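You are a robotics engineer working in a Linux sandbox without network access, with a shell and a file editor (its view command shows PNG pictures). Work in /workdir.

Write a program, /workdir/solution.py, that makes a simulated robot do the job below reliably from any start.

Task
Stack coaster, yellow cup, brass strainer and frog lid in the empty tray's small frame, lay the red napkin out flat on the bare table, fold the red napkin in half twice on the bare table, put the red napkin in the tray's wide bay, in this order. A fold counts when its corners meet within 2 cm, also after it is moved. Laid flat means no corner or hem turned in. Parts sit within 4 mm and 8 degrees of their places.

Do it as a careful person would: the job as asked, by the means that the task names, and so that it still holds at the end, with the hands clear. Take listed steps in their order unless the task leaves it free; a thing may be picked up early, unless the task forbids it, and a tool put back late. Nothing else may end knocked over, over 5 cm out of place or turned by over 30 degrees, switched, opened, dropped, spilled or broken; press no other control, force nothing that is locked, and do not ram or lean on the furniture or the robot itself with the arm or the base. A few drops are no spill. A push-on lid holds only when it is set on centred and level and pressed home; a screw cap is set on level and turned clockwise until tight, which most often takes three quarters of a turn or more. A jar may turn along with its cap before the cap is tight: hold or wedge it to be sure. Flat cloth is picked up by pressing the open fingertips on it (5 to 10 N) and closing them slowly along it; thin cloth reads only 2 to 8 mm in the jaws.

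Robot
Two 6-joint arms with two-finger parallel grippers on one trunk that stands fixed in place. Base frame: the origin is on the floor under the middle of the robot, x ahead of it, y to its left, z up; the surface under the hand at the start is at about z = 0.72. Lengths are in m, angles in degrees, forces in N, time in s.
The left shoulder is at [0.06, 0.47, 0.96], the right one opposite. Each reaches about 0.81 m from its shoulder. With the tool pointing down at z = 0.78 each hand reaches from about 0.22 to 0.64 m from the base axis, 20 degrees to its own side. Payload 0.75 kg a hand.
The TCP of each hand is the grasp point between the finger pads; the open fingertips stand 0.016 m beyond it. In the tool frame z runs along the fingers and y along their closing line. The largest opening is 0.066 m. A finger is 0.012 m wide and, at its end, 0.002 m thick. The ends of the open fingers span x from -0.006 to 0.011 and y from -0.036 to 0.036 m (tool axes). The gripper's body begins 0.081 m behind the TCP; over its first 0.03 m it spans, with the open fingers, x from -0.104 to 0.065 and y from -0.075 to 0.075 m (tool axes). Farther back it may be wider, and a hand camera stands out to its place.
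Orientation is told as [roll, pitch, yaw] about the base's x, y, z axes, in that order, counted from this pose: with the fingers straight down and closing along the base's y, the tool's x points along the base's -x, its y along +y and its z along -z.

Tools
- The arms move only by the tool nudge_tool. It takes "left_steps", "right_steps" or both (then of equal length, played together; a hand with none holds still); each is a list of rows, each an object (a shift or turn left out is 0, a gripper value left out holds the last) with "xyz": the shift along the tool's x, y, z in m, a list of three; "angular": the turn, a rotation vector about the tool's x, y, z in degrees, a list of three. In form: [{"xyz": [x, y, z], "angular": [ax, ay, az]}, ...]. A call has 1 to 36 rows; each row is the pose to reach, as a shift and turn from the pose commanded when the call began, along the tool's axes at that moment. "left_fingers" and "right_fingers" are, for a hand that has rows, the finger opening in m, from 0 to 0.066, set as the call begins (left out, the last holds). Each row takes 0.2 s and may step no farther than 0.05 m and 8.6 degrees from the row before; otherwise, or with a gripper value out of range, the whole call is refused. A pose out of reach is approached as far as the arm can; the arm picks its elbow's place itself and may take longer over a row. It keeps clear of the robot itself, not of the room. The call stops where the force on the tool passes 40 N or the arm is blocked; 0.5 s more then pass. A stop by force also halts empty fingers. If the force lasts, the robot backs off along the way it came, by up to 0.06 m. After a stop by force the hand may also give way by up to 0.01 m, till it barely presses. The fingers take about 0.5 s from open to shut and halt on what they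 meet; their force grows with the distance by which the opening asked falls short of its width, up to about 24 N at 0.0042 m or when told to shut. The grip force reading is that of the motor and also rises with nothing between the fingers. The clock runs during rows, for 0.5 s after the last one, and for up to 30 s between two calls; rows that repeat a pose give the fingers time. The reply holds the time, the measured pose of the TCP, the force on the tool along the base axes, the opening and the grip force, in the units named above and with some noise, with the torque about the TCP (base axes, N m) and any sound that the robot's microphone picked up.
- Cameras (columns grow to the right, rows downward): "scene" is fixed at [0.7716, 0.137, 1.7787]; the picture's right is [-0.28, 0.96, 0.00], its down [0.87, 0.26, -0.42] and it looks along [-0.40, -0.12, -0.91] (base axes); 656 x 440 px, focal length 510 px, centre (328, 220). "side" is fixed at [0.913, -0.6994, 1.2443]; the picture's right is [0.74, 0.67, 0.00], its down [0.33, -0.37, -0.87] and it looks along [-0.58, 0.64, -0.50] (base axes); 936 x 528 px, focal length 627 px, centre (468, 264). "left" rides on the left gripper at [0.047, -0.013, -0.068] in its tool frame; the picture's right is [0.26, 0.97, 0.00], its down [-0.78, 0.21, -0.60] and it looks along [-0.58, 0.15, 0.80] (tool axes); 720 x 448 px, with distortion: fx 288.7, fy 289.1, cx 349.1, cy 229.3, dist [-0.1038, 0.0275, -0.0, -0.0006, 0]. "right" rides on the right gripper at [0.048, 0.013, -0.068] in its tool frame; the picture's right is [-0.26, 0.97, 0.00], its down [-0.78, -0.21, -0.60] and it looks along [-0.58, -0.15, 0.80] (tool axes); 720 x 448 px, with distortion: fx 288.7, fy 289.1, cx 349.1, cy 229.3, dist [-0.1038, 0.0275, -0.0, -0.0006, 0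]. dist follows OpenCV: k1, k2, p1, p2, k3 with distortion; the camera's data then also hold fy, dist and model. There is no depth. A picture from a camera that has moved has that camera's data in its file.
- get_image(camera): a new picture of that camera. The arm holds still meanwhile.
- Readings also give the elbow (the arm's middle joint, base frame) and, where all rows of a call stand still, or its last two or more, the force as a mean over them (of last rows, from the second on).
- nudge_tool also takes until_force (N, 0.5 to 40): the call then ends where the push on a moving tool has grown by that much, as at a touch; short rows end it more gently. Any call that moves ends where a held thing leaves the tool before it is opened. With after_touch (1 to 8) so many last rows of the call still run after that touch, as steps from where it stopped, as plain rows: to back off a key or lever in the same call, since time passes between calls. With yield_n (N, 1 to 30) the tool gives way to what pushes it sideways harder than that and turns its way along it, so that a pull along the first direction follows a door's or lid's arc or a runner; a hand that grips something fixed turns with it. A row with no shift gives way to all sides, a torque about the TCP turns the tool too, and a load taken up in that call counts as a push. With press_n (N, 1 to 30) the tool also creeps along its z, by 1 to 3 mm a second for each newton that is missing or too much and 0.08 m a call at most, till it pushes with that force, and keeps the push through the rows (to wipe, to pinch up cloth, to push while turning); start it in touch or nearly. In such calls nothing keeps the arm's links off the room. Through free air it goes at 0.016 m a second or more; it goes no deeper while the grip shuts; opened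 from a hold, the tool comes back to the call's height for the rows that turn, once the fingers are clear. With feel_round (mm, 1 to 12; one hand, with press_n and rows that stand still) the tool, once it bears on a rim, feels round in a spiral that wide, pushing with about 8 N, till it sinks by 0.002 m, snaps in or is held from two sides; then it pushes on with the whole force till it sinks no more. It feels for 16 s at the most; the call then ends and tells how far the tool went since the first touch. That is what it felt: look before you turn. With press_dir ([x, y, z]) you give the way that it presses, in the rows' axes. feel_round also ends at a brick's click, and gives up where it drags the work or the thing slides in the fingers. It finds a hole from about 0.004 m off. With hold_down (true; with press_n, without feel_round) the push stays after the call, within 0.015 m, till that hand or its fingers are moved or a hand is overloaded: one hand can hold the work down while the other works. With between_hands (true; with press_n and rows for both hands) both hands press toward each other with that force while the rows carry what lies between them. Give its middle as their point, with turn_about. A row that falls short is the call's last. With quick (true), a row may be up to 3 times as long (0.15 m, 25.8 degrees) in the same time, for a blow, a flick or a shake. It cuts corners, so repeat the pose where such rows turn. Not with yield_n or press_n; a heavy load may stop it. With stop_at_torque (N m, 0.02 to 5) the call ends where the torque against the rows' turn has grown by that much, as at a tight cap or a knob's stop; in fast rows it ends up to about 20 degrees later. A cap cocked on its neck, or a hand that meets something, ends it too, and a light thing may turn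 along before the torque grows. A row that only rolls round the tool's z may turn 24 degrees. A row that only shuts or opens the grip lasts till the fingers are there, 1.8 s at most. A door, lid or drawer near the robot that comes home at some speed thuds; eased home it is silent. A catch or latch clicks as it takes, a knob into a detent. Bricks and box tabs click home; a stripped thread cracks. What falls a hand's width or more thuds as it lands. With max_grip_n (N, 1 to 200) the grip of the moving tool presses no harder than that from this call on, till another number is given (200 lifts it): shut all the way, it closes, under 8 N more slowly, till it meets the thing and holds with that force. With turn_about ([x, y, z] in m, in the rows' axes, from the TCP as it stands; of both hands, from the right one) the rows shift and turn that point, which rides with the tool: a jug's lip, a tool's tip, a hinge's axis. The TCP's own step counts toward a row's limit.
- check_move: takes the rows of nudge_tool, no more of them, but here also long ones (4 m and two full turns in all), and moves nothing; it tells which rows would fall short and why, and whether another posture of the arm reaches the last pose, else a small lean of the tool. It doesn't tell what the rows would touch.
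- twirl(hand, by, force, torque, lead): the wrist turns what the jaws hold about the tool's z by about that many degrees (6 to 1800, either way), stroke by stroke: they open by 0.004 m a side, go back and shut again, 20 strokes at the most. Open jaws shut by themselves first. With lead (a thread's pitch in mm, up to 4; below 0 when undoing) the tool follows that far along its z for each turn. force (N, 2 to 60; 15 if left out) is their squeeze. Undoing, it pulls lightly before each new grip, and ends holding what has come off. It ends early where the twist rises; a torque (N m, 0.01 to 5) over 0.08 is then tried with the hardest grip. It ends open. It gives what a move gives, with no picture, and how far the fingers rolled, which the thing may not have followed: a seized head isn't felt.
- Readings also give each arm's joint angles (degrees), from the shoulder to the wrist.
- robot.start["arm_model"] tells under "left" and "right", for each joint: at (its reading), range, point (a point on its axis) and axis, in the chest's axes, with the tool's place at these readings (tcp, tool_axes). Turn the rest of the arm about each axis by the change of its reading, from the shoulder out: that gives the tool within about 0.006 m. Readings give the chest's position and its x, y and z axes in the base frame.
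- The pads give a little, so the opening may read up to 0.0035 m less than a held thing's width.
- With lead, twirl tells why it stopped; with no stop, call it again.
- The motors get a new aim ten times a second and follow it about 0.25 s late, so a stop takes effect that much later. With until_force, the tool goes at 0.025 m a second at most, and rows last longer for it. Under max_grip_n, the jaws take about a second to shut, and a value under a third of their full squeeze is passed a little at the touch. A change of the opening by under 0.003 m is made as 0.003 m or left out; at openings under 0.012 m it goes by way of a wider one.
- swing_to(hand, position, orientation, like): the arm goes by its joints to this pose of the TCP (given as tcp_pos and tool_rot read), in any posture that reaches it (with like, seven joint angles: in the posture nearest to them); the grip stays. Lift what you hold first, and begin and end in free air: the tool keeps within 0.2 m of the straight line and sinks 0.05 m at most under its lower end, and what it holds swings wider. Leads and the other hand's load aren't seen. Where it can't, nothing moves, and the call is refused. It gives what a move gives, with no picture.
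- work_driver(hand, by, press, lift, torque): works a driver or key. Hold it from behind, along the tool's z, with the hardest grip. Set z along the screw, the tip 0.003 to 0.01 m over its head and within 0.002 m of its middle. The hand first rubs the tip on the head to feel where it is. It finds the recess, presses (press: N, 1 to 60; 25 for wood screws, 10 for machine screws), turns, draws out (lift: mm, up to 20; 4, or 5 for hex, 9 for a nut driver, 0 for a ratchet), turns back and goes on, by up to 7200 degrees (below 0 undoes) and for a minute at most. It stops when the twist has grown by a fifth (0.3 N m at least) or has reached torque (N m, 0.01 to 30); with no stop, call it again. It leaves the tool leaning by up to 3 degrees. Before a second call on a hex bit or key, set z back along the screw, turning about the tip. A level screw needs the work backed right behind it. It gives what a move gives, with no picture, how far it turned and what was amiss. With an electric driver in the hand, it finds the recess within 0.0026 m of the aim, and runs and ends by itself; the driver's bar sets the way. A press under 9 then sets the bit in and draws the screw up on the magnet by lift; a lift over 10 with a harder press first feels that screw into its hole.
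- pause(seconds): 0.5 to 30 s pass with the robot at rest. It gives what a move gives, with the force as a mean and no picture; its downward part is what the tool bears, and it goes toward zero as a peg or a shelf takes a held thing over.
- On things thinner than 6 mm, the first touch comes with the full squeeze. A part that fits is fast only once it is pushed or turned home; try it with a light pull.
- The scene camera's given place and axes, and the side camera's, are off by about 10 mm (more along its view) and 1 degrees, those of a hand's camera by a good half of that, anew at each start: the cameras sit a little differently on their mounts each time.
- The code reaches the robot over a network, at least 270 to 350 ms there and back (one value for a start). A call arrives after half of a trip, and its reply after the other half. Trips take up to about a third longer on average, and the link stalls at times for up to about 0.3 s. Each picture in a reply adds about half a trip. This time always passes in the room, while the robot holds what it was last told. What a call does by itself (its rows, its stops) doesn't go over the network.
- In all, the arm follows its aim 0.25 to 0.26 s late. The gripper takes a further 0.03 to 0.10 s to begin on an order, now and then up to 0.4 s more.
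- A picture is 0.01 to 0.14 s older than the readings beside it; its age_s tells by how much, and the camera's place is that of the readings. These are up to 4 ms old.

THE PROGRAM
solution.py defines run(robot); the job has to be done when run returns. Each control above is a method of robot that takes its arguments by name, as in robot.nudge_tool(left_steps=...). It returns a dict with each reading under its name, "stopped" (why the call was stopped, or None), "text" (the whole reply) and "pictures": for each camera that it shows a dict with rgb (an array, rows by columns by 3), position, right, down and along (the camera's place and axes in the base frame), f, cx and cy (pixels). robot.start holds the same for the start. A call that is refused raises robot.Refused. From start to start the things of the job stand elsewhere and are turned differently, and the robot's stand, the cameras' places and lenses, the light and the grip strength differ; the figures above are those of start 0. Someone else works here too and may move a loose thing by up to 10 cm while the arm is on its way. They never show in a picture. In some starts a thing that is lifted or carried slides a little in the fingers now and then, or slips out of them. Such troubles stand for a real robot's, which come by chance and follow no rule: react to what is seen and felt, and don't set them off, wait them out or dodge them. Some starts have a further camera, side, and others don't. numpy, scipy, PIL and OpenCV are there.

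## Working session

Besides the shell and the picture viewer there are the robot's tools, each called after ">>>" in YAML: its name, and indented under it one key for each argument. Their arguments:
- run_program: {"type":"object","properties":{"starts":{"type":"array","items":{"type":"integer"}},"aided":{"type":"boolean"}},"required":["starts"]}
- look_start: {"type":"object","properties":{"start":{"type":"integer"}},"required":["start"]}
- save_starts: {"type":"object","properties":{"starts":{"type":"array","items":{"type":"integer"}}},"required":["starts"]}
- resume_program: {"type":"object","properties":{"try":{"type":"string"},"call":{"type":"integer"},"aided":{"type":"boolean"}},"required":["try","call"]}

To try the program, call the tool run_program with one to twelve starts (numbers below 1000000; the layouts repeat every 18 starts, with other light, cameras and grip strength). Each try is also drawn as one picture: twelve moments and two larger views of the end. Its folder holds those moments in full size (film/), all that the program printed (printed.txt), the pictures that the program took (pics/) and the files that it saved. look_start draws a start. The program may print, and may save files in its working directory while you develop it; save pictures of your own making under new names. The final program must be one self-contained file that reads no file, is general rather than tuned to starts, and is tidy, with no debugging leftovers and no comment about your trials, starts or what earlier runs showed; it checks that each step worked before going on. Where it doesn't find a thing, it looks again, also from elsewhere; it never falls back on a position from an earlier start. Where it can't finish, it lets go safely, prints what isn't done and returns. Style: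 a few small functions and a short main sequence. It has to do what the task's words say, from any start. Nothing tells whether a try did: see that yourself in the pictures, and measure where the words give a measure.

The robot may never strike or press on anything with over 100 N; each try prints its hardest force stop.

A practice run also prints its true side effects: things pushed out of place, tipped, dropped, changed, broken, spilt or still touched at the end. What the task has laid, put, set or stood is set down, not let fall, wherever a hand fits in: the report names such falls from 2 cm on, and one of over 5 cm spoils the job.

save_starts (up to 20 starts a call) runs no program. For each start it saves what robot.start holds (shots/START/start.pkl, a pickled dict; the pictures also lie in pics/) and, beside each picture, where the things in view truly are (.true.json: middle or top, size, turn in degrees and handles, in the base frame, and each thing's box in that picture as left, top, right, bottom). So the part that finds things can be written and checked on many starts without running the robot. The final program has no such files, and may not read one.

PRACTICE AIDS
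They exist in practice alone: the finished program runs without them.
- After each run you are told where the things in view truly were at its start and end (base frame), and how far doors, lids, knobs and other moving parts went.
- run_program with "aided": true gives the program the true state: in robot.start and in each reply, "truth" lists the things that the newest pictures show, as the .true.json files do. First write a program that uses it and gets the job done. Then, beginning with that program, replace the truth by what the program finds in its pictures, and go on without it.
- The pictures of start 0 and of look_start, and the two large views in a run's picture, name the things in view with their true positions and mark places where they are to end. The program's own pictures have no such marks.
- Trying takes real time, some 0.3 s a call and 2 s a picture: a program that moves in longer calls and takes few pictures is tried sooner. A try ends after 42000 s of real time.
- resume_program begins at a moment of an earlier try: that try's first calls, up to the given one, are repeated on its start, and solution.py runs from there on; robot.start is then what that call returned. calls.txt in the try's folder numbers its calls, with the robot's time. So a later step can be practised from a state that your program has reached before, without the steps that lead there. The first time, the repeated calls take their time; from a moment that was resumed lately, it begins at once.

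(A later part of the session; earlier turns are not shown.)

```bash
cd /workdir && for s in 70 71 72 73 74 75 76 77; do echo "== $s"; grep -E '^RES' runs/167_start$s/dev.txt | grep -vE 'RES +(st|land|state|tilts|before|grips|down|close|sweep|corner|overview|trails|far|final|drawn) ' | cut -c5-150 | sed 's/array//g; s/\.,/,/g; s/ \+/ /g' | awk '{ if ($1=="spread") {s=$0; n++} else { if (n) print "  x" n, s; n=0; print } }' | head -24; done
```

```text
== 70
P {'y1': 0.045, 'iron': 0, 'tries': 2}
 near None
heap [[91, 119, 5], [24, -34, 1], [140, -134, 1], [216, 64, 4]] (0.42, 0.759)
 near [(1, [0]), (2, [4])]
 near [(0, [6]), (1, [1])]
  x1  spread (([259, 262, 275, 263.]), ([380, 368.])) (0.89, 0.743)
laid [0, 1, 2, 3] [269, 268, 269, 274] [388, 376] [9, 11, 7, 4] (0.93, 0.732)
pinch [1.8, 7.0] hand [1, 1] moved [13, -20, 11, -15] now [-118, 118, -120, 123]
pinch [1.6, 2.2] hand [1, -1] moved [5, -14, 16, -21] now [-119, 120, -108, 113]
pinch [1.6, 2.5] hand [1, 0] moved [9, -15, 16, -25] now [-119, 120, -107, 108]
pinch [1.6, 2.0] hand [2, 0] moved [16, -16, 14, -21] now [-114, 121, -102, 106]
F1 True T-B left [10, 2, 7] right [13, 6, 6]
F2 False -1 3D 279 xy 279 diag [-106, -100, 100, 105] fan [-88, -96, 98, 85] z [1, 8, 1, 7]
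 near [(0, [127]), (1, [122])]
  x3  spread (([274, 11, 255, 32.]), ([285, 244.])) (0.35, 0.761)
 near [(0, [89]), (1, [99])]
  x3  spread (([278, 16, 268, 29.]), ([291, 254.])) (0.37, 0.753)
shake [[88, 163, 8], [60, -100, 12], [239, -85, 10], [281, 130, 2]] (0.81, 0.745)
 near [(0, [4]), (1, [4])]
  x3  spread (([257, 245, 277, 262.]), ([378, 358.])) (0.9, 0.75)
laid [0, 1, 2, 3] [265, 258, 258, 276] [383, 364] [15, 18, 6, 1] (0.92, 0.739)
pinch [2.0, 6.5] hand [1, 0] moved [22, -20, 8, -13] now [-107, 115, -117, 119]
F1 True T-B left [9, -14, -2] right [-1, -14, 5]
 STRAIN 4.1 ['hd5 t25>3', 'hd5 t5>-174']
== 71
P {'y1': -0.045, 'iron': 0, 'tries': 2}
 near None
heap [[86, 48, 3], [9, -96, 1], [153, -207, 1], [201, -45, 6]] (0.41, 0.758)
 near [(1, [1]), (2, [4])]
  x2  spread (([266, 261, 263, 272.]), ([387, 364.])) (0.87, 0.743)
laid [1, 2, 3, 0] [271, 267, 268, 272] [371, 390] [1, 8, 4, 5] (0.93, 0.731)
pinch [1.8, 1.8] hand [0, 0] moved [16, -12, 13, -15] now [-117, 125, -116, 124]
F1 True T-B left [10, 12, 4] right [9, 11, 9]
pinch [2.9, 2.5] hand [0, -1] moved [-27, -36, 10, 19] now [98, 101, -134, -116]
 STRAIN 4.0 ['hd3 t35>1', 'hd3 t5>-179']
pinch [2.5, 2.9] hand [1, 0] moved [-28, -37, 16, 14] now [92, 89, -124, -108]
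pinch [2.7, 6.2] hand [-1, -1] moved [-33, -41, 25, 28] now [97, 89, -108, -86]
pinch [2.5, 2.7] hand [-1, 3] moved [-24, -32, 24, 25] now [109, 93, -107, -86]
F2 True -1 3D 51 xy 51 diag [6, 17, 6, -29] fan [-6, 22, -15, -1] z [7, 4, 2, 0]
 lifted True 211 0.0015 [[7, 3, -12], [-1, 3, -3], [9, 3, 0], [-9, -27, 196]]
SQ False 3D 147 xy 147 diag [32, 41, 31, -104] fan [-12, 0, -13, 25] z [14, 5, 7, 9]
 near [(2, [10]), (3, [45])]
  x1  spread (([178, 63, 216, 130.]), ([126, 241.])) (0.38, 0.752)
 near None
shake [[63, 24, 24], [307, 71, 11], [318, 10, 5], [71, 20, 20]] (0.41, 0.759)
 near None
shake [[112, -64, 1], [286, 25, 10], [271, -57, 1], [87, -13, 9]] (0.28, 0.77)
 near [(3, [71]), (0, [6])]
 near [(3, [65]), (0, [6])]
== 72
P {'y1': -0.045, 'iron': 1, 'tries': 2}
 near None
heap [[106, 94, 4], [17, -51, 1], [118, -166, 1], [197, 25, 1]] (0.42, 0.76)
 near [(1, [1]), (2, [3])]
  x1  spread (([266, 255, 255, 257.]), ([382, 348.])) (0.88, 0.745)
 near [(1, [4]), (2, [4])]
  x3  spread (([263, 261, 250, 259.]), ([385, 345.])) (0.85, 0.746)
shake [[290, 134, 6], [70, 130, 1], [64, -135, 17], [300, -117, 16]] (0.82, 0.75)
 near [(1, [4]), (2, [1])]
  x3  spread (([257, 256, 243, 262.]), ([372, 348.])) (0.85, 0.748)
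 near [(1, [6]), (2, [12])]
  x3  spread (([258, 259, 227, 261.]), ([365, 346.])) (0.81, 0.758)
shake [[293, 112, 1], [27, 114, 1], [46, -156, 9], [282, -122, 7]] (0.86, 0.747)
 near [(1, [4]), (2, [1])]
  x3  spread (([261, 262, 228, 254.]), ([360, 350.])) (0.81, 0.751)
 near [(1, [6]), (2, [4])]
  x3  spread (([258, 259, 226, 254.]), ([354, 350.])) (0.81, 0.752)
shake [[315, 107, 1], [72, 142, 1], [40, -123, 19], [288, -111, 8]] (0.89, 0.739)
lay_out Trouble the napkin does not lie flat
Trouble the napkin does not lie flat
== 73
P {'y1': 0.045, 'iron': 1, 'tries': 2}
 near None
heap [[71, 51, 3], [-5, -73, 1], [173, -169, 2], [210, -4, 30]] (0.44, 0.756)
 near None
shake [[195, 111, 4], [73, 31, 1], [248, -132, 1], [257, 90, 1]] (0.48, 0.765)
 near [(1, [8]), (2, [7])]
  x3  spread (([276, 262, 227, 275.]), ([381, 352.])) (0.83, 0.749)
 near None
shake [[304, 127, 5], [38, 139, 4], [41, -132, 1], [300, -111, 1]] (0.9, 0.739)
 near [(1, [8]), (2, [8])]
  x3  spread (([258, 262, 248, 273.]), ([380, 356.])) (0.88, 0.743)
laid [1, 2, 3, 0] [265, 270, 251, 273] [366, 383] [7, 1, 1, 5] (0.94, 0.738)
pinch [5.9, 1.8] hand [1, 2] moved [13, -16, 9, -13] now [-121, 115, -124, 105]
F1 True T-B left [-2, 9, 3] right [-2, 10, -2]
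pinch [6.9, 8.3] hand [1, 1] moved [-24, -24, 22, 22] now [105, 113, -122, -111]
F2 True 1 3D 25 xy 25 diag [0, -5, 9, -4] fan [1, 10, -11, 0] z [1, 1, 6, 6]
 lifted True 240 0.0016 [[0, -2, -10], [-47, 43, 206], [-4, -3, -26], [5, -2, -19]]
SQ False 3D 238 xy 236 diag [44, -142, 56, 43] fan [-33, 94, -34, -27] z [4, -10, 20, 17]
 near None
shake [[61, 73, 7], [-37, -6, 1], [107, -6, 11], [257, 28, 1]] (0.5, 0.757)
 near None
shake [[196, 15, 8], [109, -14, 11], [44, -82, 9], [184, -67, 0]] (0.27, 0.761)
 near None
shake [[243, 34, 1], [161, 55, 1], [28, 13, 1], [146, -71, 1]] (0.3, 0.767)
== 74
P {'y1': -0.045, 'iron': 0, 'tries': 2}
 near None
heap [[56, 103, 4], [2, -88, 1], [171, -143, 1], [187, 61, 11]] (0.44, 0.76)
 near [(1, [5]), (2, [3])]
 near [(0, [8]), (1, [6])]
shake [[220, 145, 9], [119, -11, 1], [278, -143, 1], [141, 39, 1]] (0.39, 0.768)
 near [(1, [8]), (2, [51])]
 near [(0, [8]), (3, [7])]
 STRAIN 12.2 ['hd25 t60>22']
shake_out Trouble no clear way for the arms
lay_out Trouble no clear way for the arms
Trouble no clear way for the arms
== 75
P {'y1': -0.045, 'iron': 1, 'tries': 2}
 near None
heap [[70, 46, 3], [4, -67, 1], [142, -187, 1], [152, 11, 1]] (0.43, 0.754)
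 near [(0, [8]), (1, [5])]
 near None
shake [[160, 37, 1], [-13, -47, 3], [169, -21, 6], [262, 8, 1]] (0.45, 0.765)
 near None
shake [[133, 74, 9], [163, -105, 2], [259, -19, 19], [244, 60, 1]] (0.29, 0.765)
 near None
shake [[156, 120, 2], [192, -98, 1], [159, -42, 1], [222, 101, 2]] (0.31, 0.766)
 near [(0, [12]), (2, [13])]
 near [(0, [10]), (2, [19])]
  x3  spread (([228, 267, 201, 141.]), ([254, 322.])) (0.73, 0.746)
shake [[45, -39, 5], [248, -137, 1], [248, 99, 6], [202, 145, 1]] (0.64, 0.765)
 near [(0, [8]), (1, [13])]
  x1  spread (([233, 248, 266, 251.]), ([351, 355.])) (0.85, 0.763)
 near None
shake [[45, 106, 8], [86, -153, 1], [333, -97, 9], [267, 137, 4]] (0.83, 0.744)
lay_out Trouble the napkin does not lie flat
Trouble the napkin does not lie flat
== 76
P {'y1': 0.045, 'iron': 0, 'tries': 2}
 near None
heap [[88, 52, 6], [38, -129, 3], [129, -203, 1], [129, 19, 1]] (0.36, 0.758)
 near [(0, [5]), (1, [3])]
  x1  spread (([257, 268, 276, 264.]), ([382, 371.])) (0.91, 0.742)
laid [0, 1, 2, 3] [266, 270, 270, 276] [388, 378] [11, 5, 1, 3] (0.94, 0.735)
pinch [2.3, 6.4] hand [0, 0] moved [29, -18, 8, -15] now [-102, 117, -128, 119]
F1 True T-B left [39, -12, -26] right [10, -23, 0]
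pinch [8.7, 2.6] hand [-1, 1] moved [-5, -18, 20, 21] now [138, 112, -101, -124]
F2 True 1 3D 99 xy 99 diag [-21, 1, -2, 22] fan [-49, 48, -6, 7] z [8, 1, 1, 1]
 lifted True 233 0.0014 [[-44, -50, 201], [-62, 43, 210], [-60, -10, 211], [-12, -3, -14]]
SQ False 3D 205 xy 205 diag [-26, -66, -22, 115] fan [-28, 61, 4, -37] z [1, 1, 1, 8]
 near None
shake [[272, 72, 24], [236, 65, 1], [243, 75, 1], [161, 86, 0]] (0.21, 0.772)
 near None
shake [[282, 51, 27], [239, 61, 1], [258, 71, 1], [156, 69, 1]] (0.23, 0.768)
 near [(3, [5]), (0, [95])]
 near None
shake [[76, 28, 30], [-15, -75, 1], [91, 54, 10], [223, 9, 39]] (0.47, 0.761)
 near [(2, [47]), (1, [3])]
  x1  spread (([256, 230, 113, 139.]), ([ 35, 262.])) (0.36, 0.76)
 near None
shake [[262, -90, 1], [201, 60, 24], [271, -76, 2], [219, -63, 1]] (0.29, 0.758)
 near None
== 77
P {'y1': 0.045, 'iron': 0, 'tries': 2}
 near None
heap [[80, 47, 4], [30, -94, 4], [154, -165, 1], [211, -23, 1]] (0.41, 0.754)
 near [(1, [6]), (2, [7])]
  x2  spread (([264, 257, 260, 275.]), ([380, 367.])) (0.88, 0.744)
laid [1, 2, 3, 0] [268, 270, 264, 273] [374, 386] [4, 6, 3, 5] (0.93, 0.732)
pinch [2.2, 8.3] hand [-2, 3] moved [13, -16, 16, -10] now [-119, 120, -121, 117]
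F1 True T-B left [11, 6, 8] right [2, 6, 4]
pinch [7.9, 2.7] hand [-1, 0] moved [-24, -29, 24, 26] now [113, 112, -116, -109]
pinch [2.3, 2.5] hand [-1, -1] moved [-26, -22, 21, 22] now [109, 109, -110, -102]
F2 True 1 3D 24 xy 24 diag [-2, 8, -2, -4] fan [-9, 14, -5, 1] z [2, 1, 9, 14]
 lifted True 41 0.002 [[0, -2, -3], [-11, -1, -2], [10, -2, -21], [23, 4, -25]]
SQ True 3D 36 xy 29 diag [7, 14, -5, -15] fan [-7, 9, -5, 2] z [7, 2, 22, 24]
 lifted True 46 0.0029 [[-10, -4, -11], [-23, -6, -9], [1, -3, -22], [16, -4, -35]]
STOW 3D 39 xy 35 diag [6, 18, -7, -17] fan [-3, 2, -3, 5] z [20, 15, 28, 32] box [-73, -93] [75, 53] (0.24, 0.757)
```

```bash
cd /workdir && cat tmp/sc.py | head -20; cat tmp/mont.py; ls runs/167_start67/ | head -30; ls runs/167_start69 | grep top
```

```text
# sc.py RUN "starts" "indices of scene pictures after the tag" [tag]: rectified scene pictures
import sys,glob,re,pickle,json
import numpy as np,cv2
from PIL import Image,ImageDraw
run=sys.argv[1]; starts=sys.argv[2].split(); idx=[int(x) for x in sys.argv[3].split()]; tag=sys.argv[4] if len(sys.argv)>4 else 'stacked'
S=int(sys.argv[5]) if len(sys.argv)>5 else 300
cols=len(starts) if len(idx)>1 or len(starts)<7 else 6
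tiles=[]
for j in idx:
  for s in starts:
    d=glob.glob(f'runs/{run}_start{s}')[0] if '_' not in s else f'runs/{s}'
    t=open(d+'/dev.txt').read(); k='RES state '+tag
    t=t[t.index(k):] if k in t else t
    n=len(re.findall(r"pic \{'camera': 'scene'",t)); fs=sorted(glob.glob(d+'/pics/*_scene.png'),key=lambda f:int(f.split('/')[-1].split('_')[0]))[-n:] if n else []
    if j>=len(fs) or -j>len(fs): tiles.append(Image.new('RGB',(S,S))); continue
    f=fs[j]; c=json.load(open(f[:-4]+'.json')); im=np.array(Image.open(f).convert('RGB'))
    R=np.array([c['right'],c['down'],c['along']]); 
    def pr(p): q=(p-c['position'])@R.T; return (q[...,:2]/q[...,2:]*c['f']+[c['cx'],c['cy']]).astype(np.float32)
    x,y=np.meshgrid(np.linspace(.8,.15,130),np.linspace(.4,-.55,190),indexing='ij'); P=np.dstack([x,y,0*x+.722]); px=pr(P); a=cv2.remap(im,px[...,0],px[...,1],1).astype(float)
    lg=np.log(a+8); m=cv2.morphologyEx(((lg[...,0]-2*lg[...,1]+lg[...,2])>.55).astype(np.uint8),cv2.MORPH_OPEN,np.ones((3,3)))>0
import sys,cv2,numpy as np,glob,os
def mont(files,out,cols=2,w=720):
    ims=[]
    for f in files:
        im=cv2.imread(f) if isinstance(f,str) else f
        h=int(w*448/720); s=min(w/im.shape[1],h/im.shape[0])
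        im=cv2.resize(im,None,fx=s,fy=s,interpolation=cv2.INTER_AREA if s<1 else cv2.INTER_CUBIC)
        c=np.zeros((h,w,3),np.uint8); c[:min(h,im.shape[0]),:min(w,im.shape[1])]=im[:h,:w]
        if isinstance(f,str): cv2.putText(c,os.path.basename(f)[:-4],(5,18),0,0.55,(0,255,0),2)
        ims.append(c)
    while len(ims)%cols: ims.append(ims[0]*0)
    cv2.imwrite(out,np.vstack([np.hstack(ims[i:i+cols]) for i in range(0,len(ims),cols)]))
if __name__=='__main__':
    mont(sys.argv[3:],'/workdir/tmp/v.png',int(sys.argv[1]),int(sys.argv[2]))
calls.txt
dev.txt
film
film.png
log.pkl
pics
printed.txt
solution.py
top01.png
top02.png
top03.png
top04.png
top05.png
top06.png
top07.png
top08.png
top01.png
top02.png
top03.png
top04.png
top05.png
```

```bash
cd /workdir && python3 tmp/sc.py 167 "66 67 68 69 70 71 72 73 74 75 76 77" "2 3 4 5" stacked 160 2>&1 | tail -3
```

```text
(no output)
```

View /workdir/tmp/v.png

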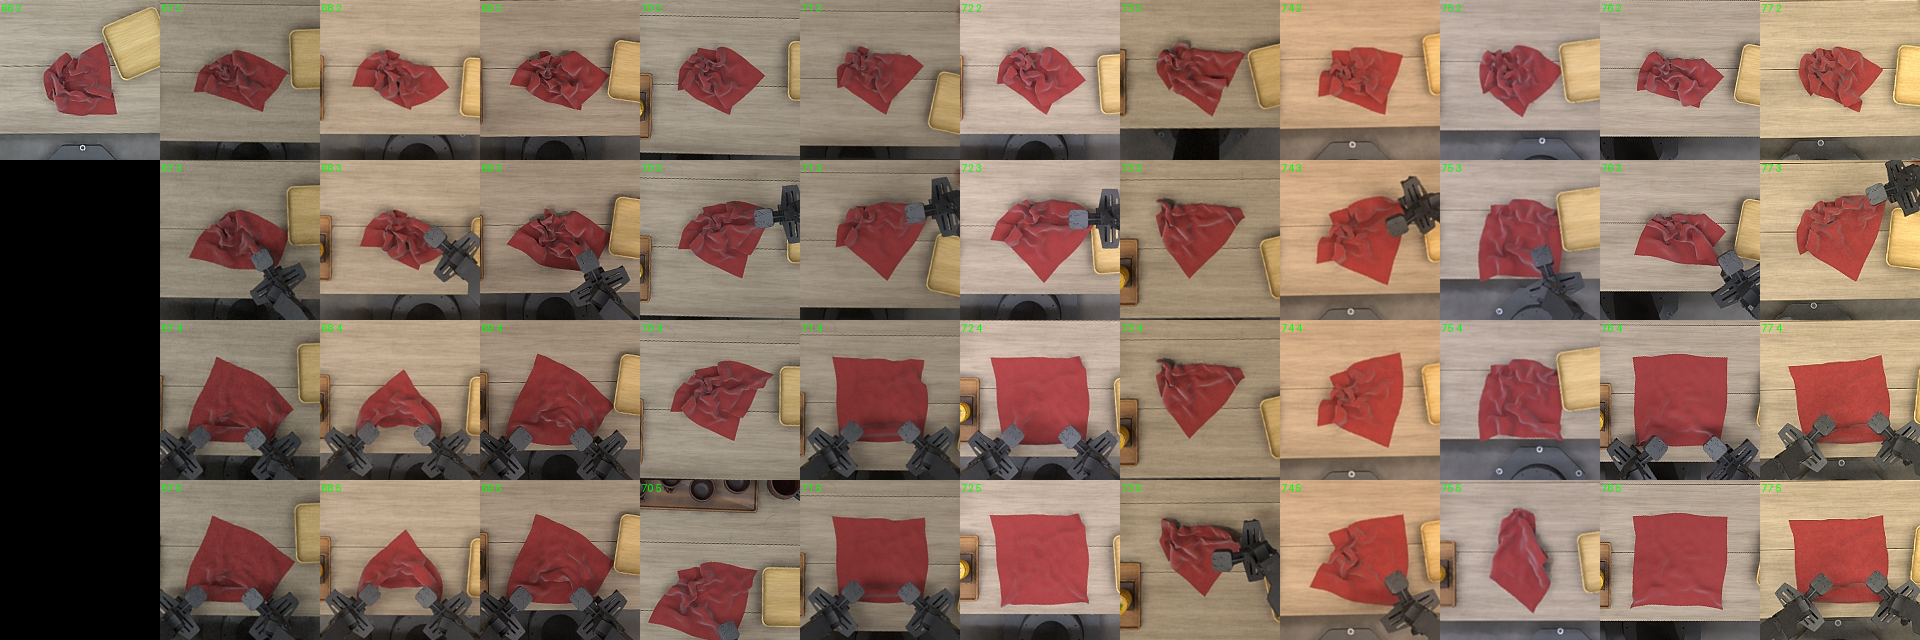

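```bash
cd /workdir && which gcc cc g++ clang tcc rustc go; python3 -c "import numba" ; pip list 2>/dev/null | head -30; grep -n "pic {" runs/167_start77/dev.txt | tail -32 | cut -c1-60 | tr '\n' ' '; ls runs/167_start77/pics | grep png | tail -50 | tr '\n' ' '
```

```text
500:#224 pic {'camera': 'side'} 504:#226 pic {'camera': 'scene'} 506:#227 pic {'camera': 'scene'} 512:#229 pic {'camera': 'left'} 513:#230 pic {'camera': 'right'} 518:#232 pic {'camera': 'left'} 519:#233 pic {'camera': 'right'} 525:#235 pic {'camera': 'side'} 567:#256 pic {'camera': 'side'} 570:#257 pic {'camera': 'scene'} 583:#262 pic {'camera': 'scene'} 589:#264 pic {'camera': 'left'} 590:#265 pic {'camera': 'right'} 595:#267 pic {'camera': 'left'} 596:#268 pic {'camera': 'right'} 618:#279 pic {'camera': 'side'} 644:#292 pic {'camera': 'side'} 647:#293 pic {'camera': 'scene'} 708:#304 pic {'camera': 'scene'} 710:#305 pic {'camera': 'side'} 714:#307 pic {'camera': 'scene'} 720:#310 pic {'camera': 'left'} 733:#317 pic {'camera': 'side'} 738:#319 pic {'camera': 'side'} 757:#327 pic {'camera': 'scene'} 759:#328 pic {'camera': 'side'} 763:#330 pic {'camera': 'scene'} 769:#333 pic {'camera': 'left'} 780:#339 pic {'camera': 'side'} 785:#341 pic {'camera': 'side'} 806:#349 pic {'camera': 'scene'} 808:#350 pic {'camera': 'side'} 193_side.png 195_scene.png 197_left.png 204_side.png 212_side.png 213_scene.png 219_side.png 220_scene.png 224_scene.png 226_scene.png 228_left.png 229_right.png 231_left.png 232_right.png 234_side.png 246_side.png 247_scene.png 257_scene.png 258_side.png 260_scene.png 261_scene.png 263_left.png 264_right.png 266_left.png 267_right.png 269_side.png 292_side.png 293_scene.png 298_scene.png 300_left.png 301_right.png 303_left.png 304_right.png 316_side.png 329_side.png 330_scene.png 342_scene.png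 343_side.png 345_scene.png 348_left.png 355_side.png 357_side.png 366_scene.png 367_side.png 369_scene.png 372_left.png 378_side.png 380_side.png 389_scene.png 390_side.png which: no gcc in (/usr/local/sbin:/usr/local/bin:/usr/sbin:/usr/bin:/sbin:/bin)
which: no cc in (/usr/local/sbin:/usr/local/bin:/usr/sbin:/usr/bin:/sbin:/bin)
which: no g++ in (/usr/local/sbin:/usr/local/bin:/usr/sbin:/usr/bin:/sbin:/bin)
which: no clang in (/usr/local/sbin:/usr/local/bin:/usr/sbin:/usr/bin:/sbin:/bin)
which: no tcc in (/usr/local/sbin:/usr/local/bin:/usr/sbin:/usr/bin:/sbin:/bin)
which: no rustc in (/usr/local/sbin:/usr/local/bin:/usr/sbin:/usr/bin:/sbin:/bin)
which: no go in (/usr/local/sbin:/usr/local/bin:/usr/sbin:/usr/bin:/sbin:/bin)
Traceback (most recent call last):
  File "<string>", line 1, in <module>
    import numba
ModuleNotFoundError: No module named 'numba'
```

```bash
cd /workdir && d=runs/167_start77/pics; python3 tmp/mont.py 3 640 $d/228_left.png $d/229_right.png $d/231_left.png $d/263_left.png $d/266_left.png $d/267_right.png $d/348_left.png $d/372_left.png $d/390_side.png
```

```text
(no output)
```

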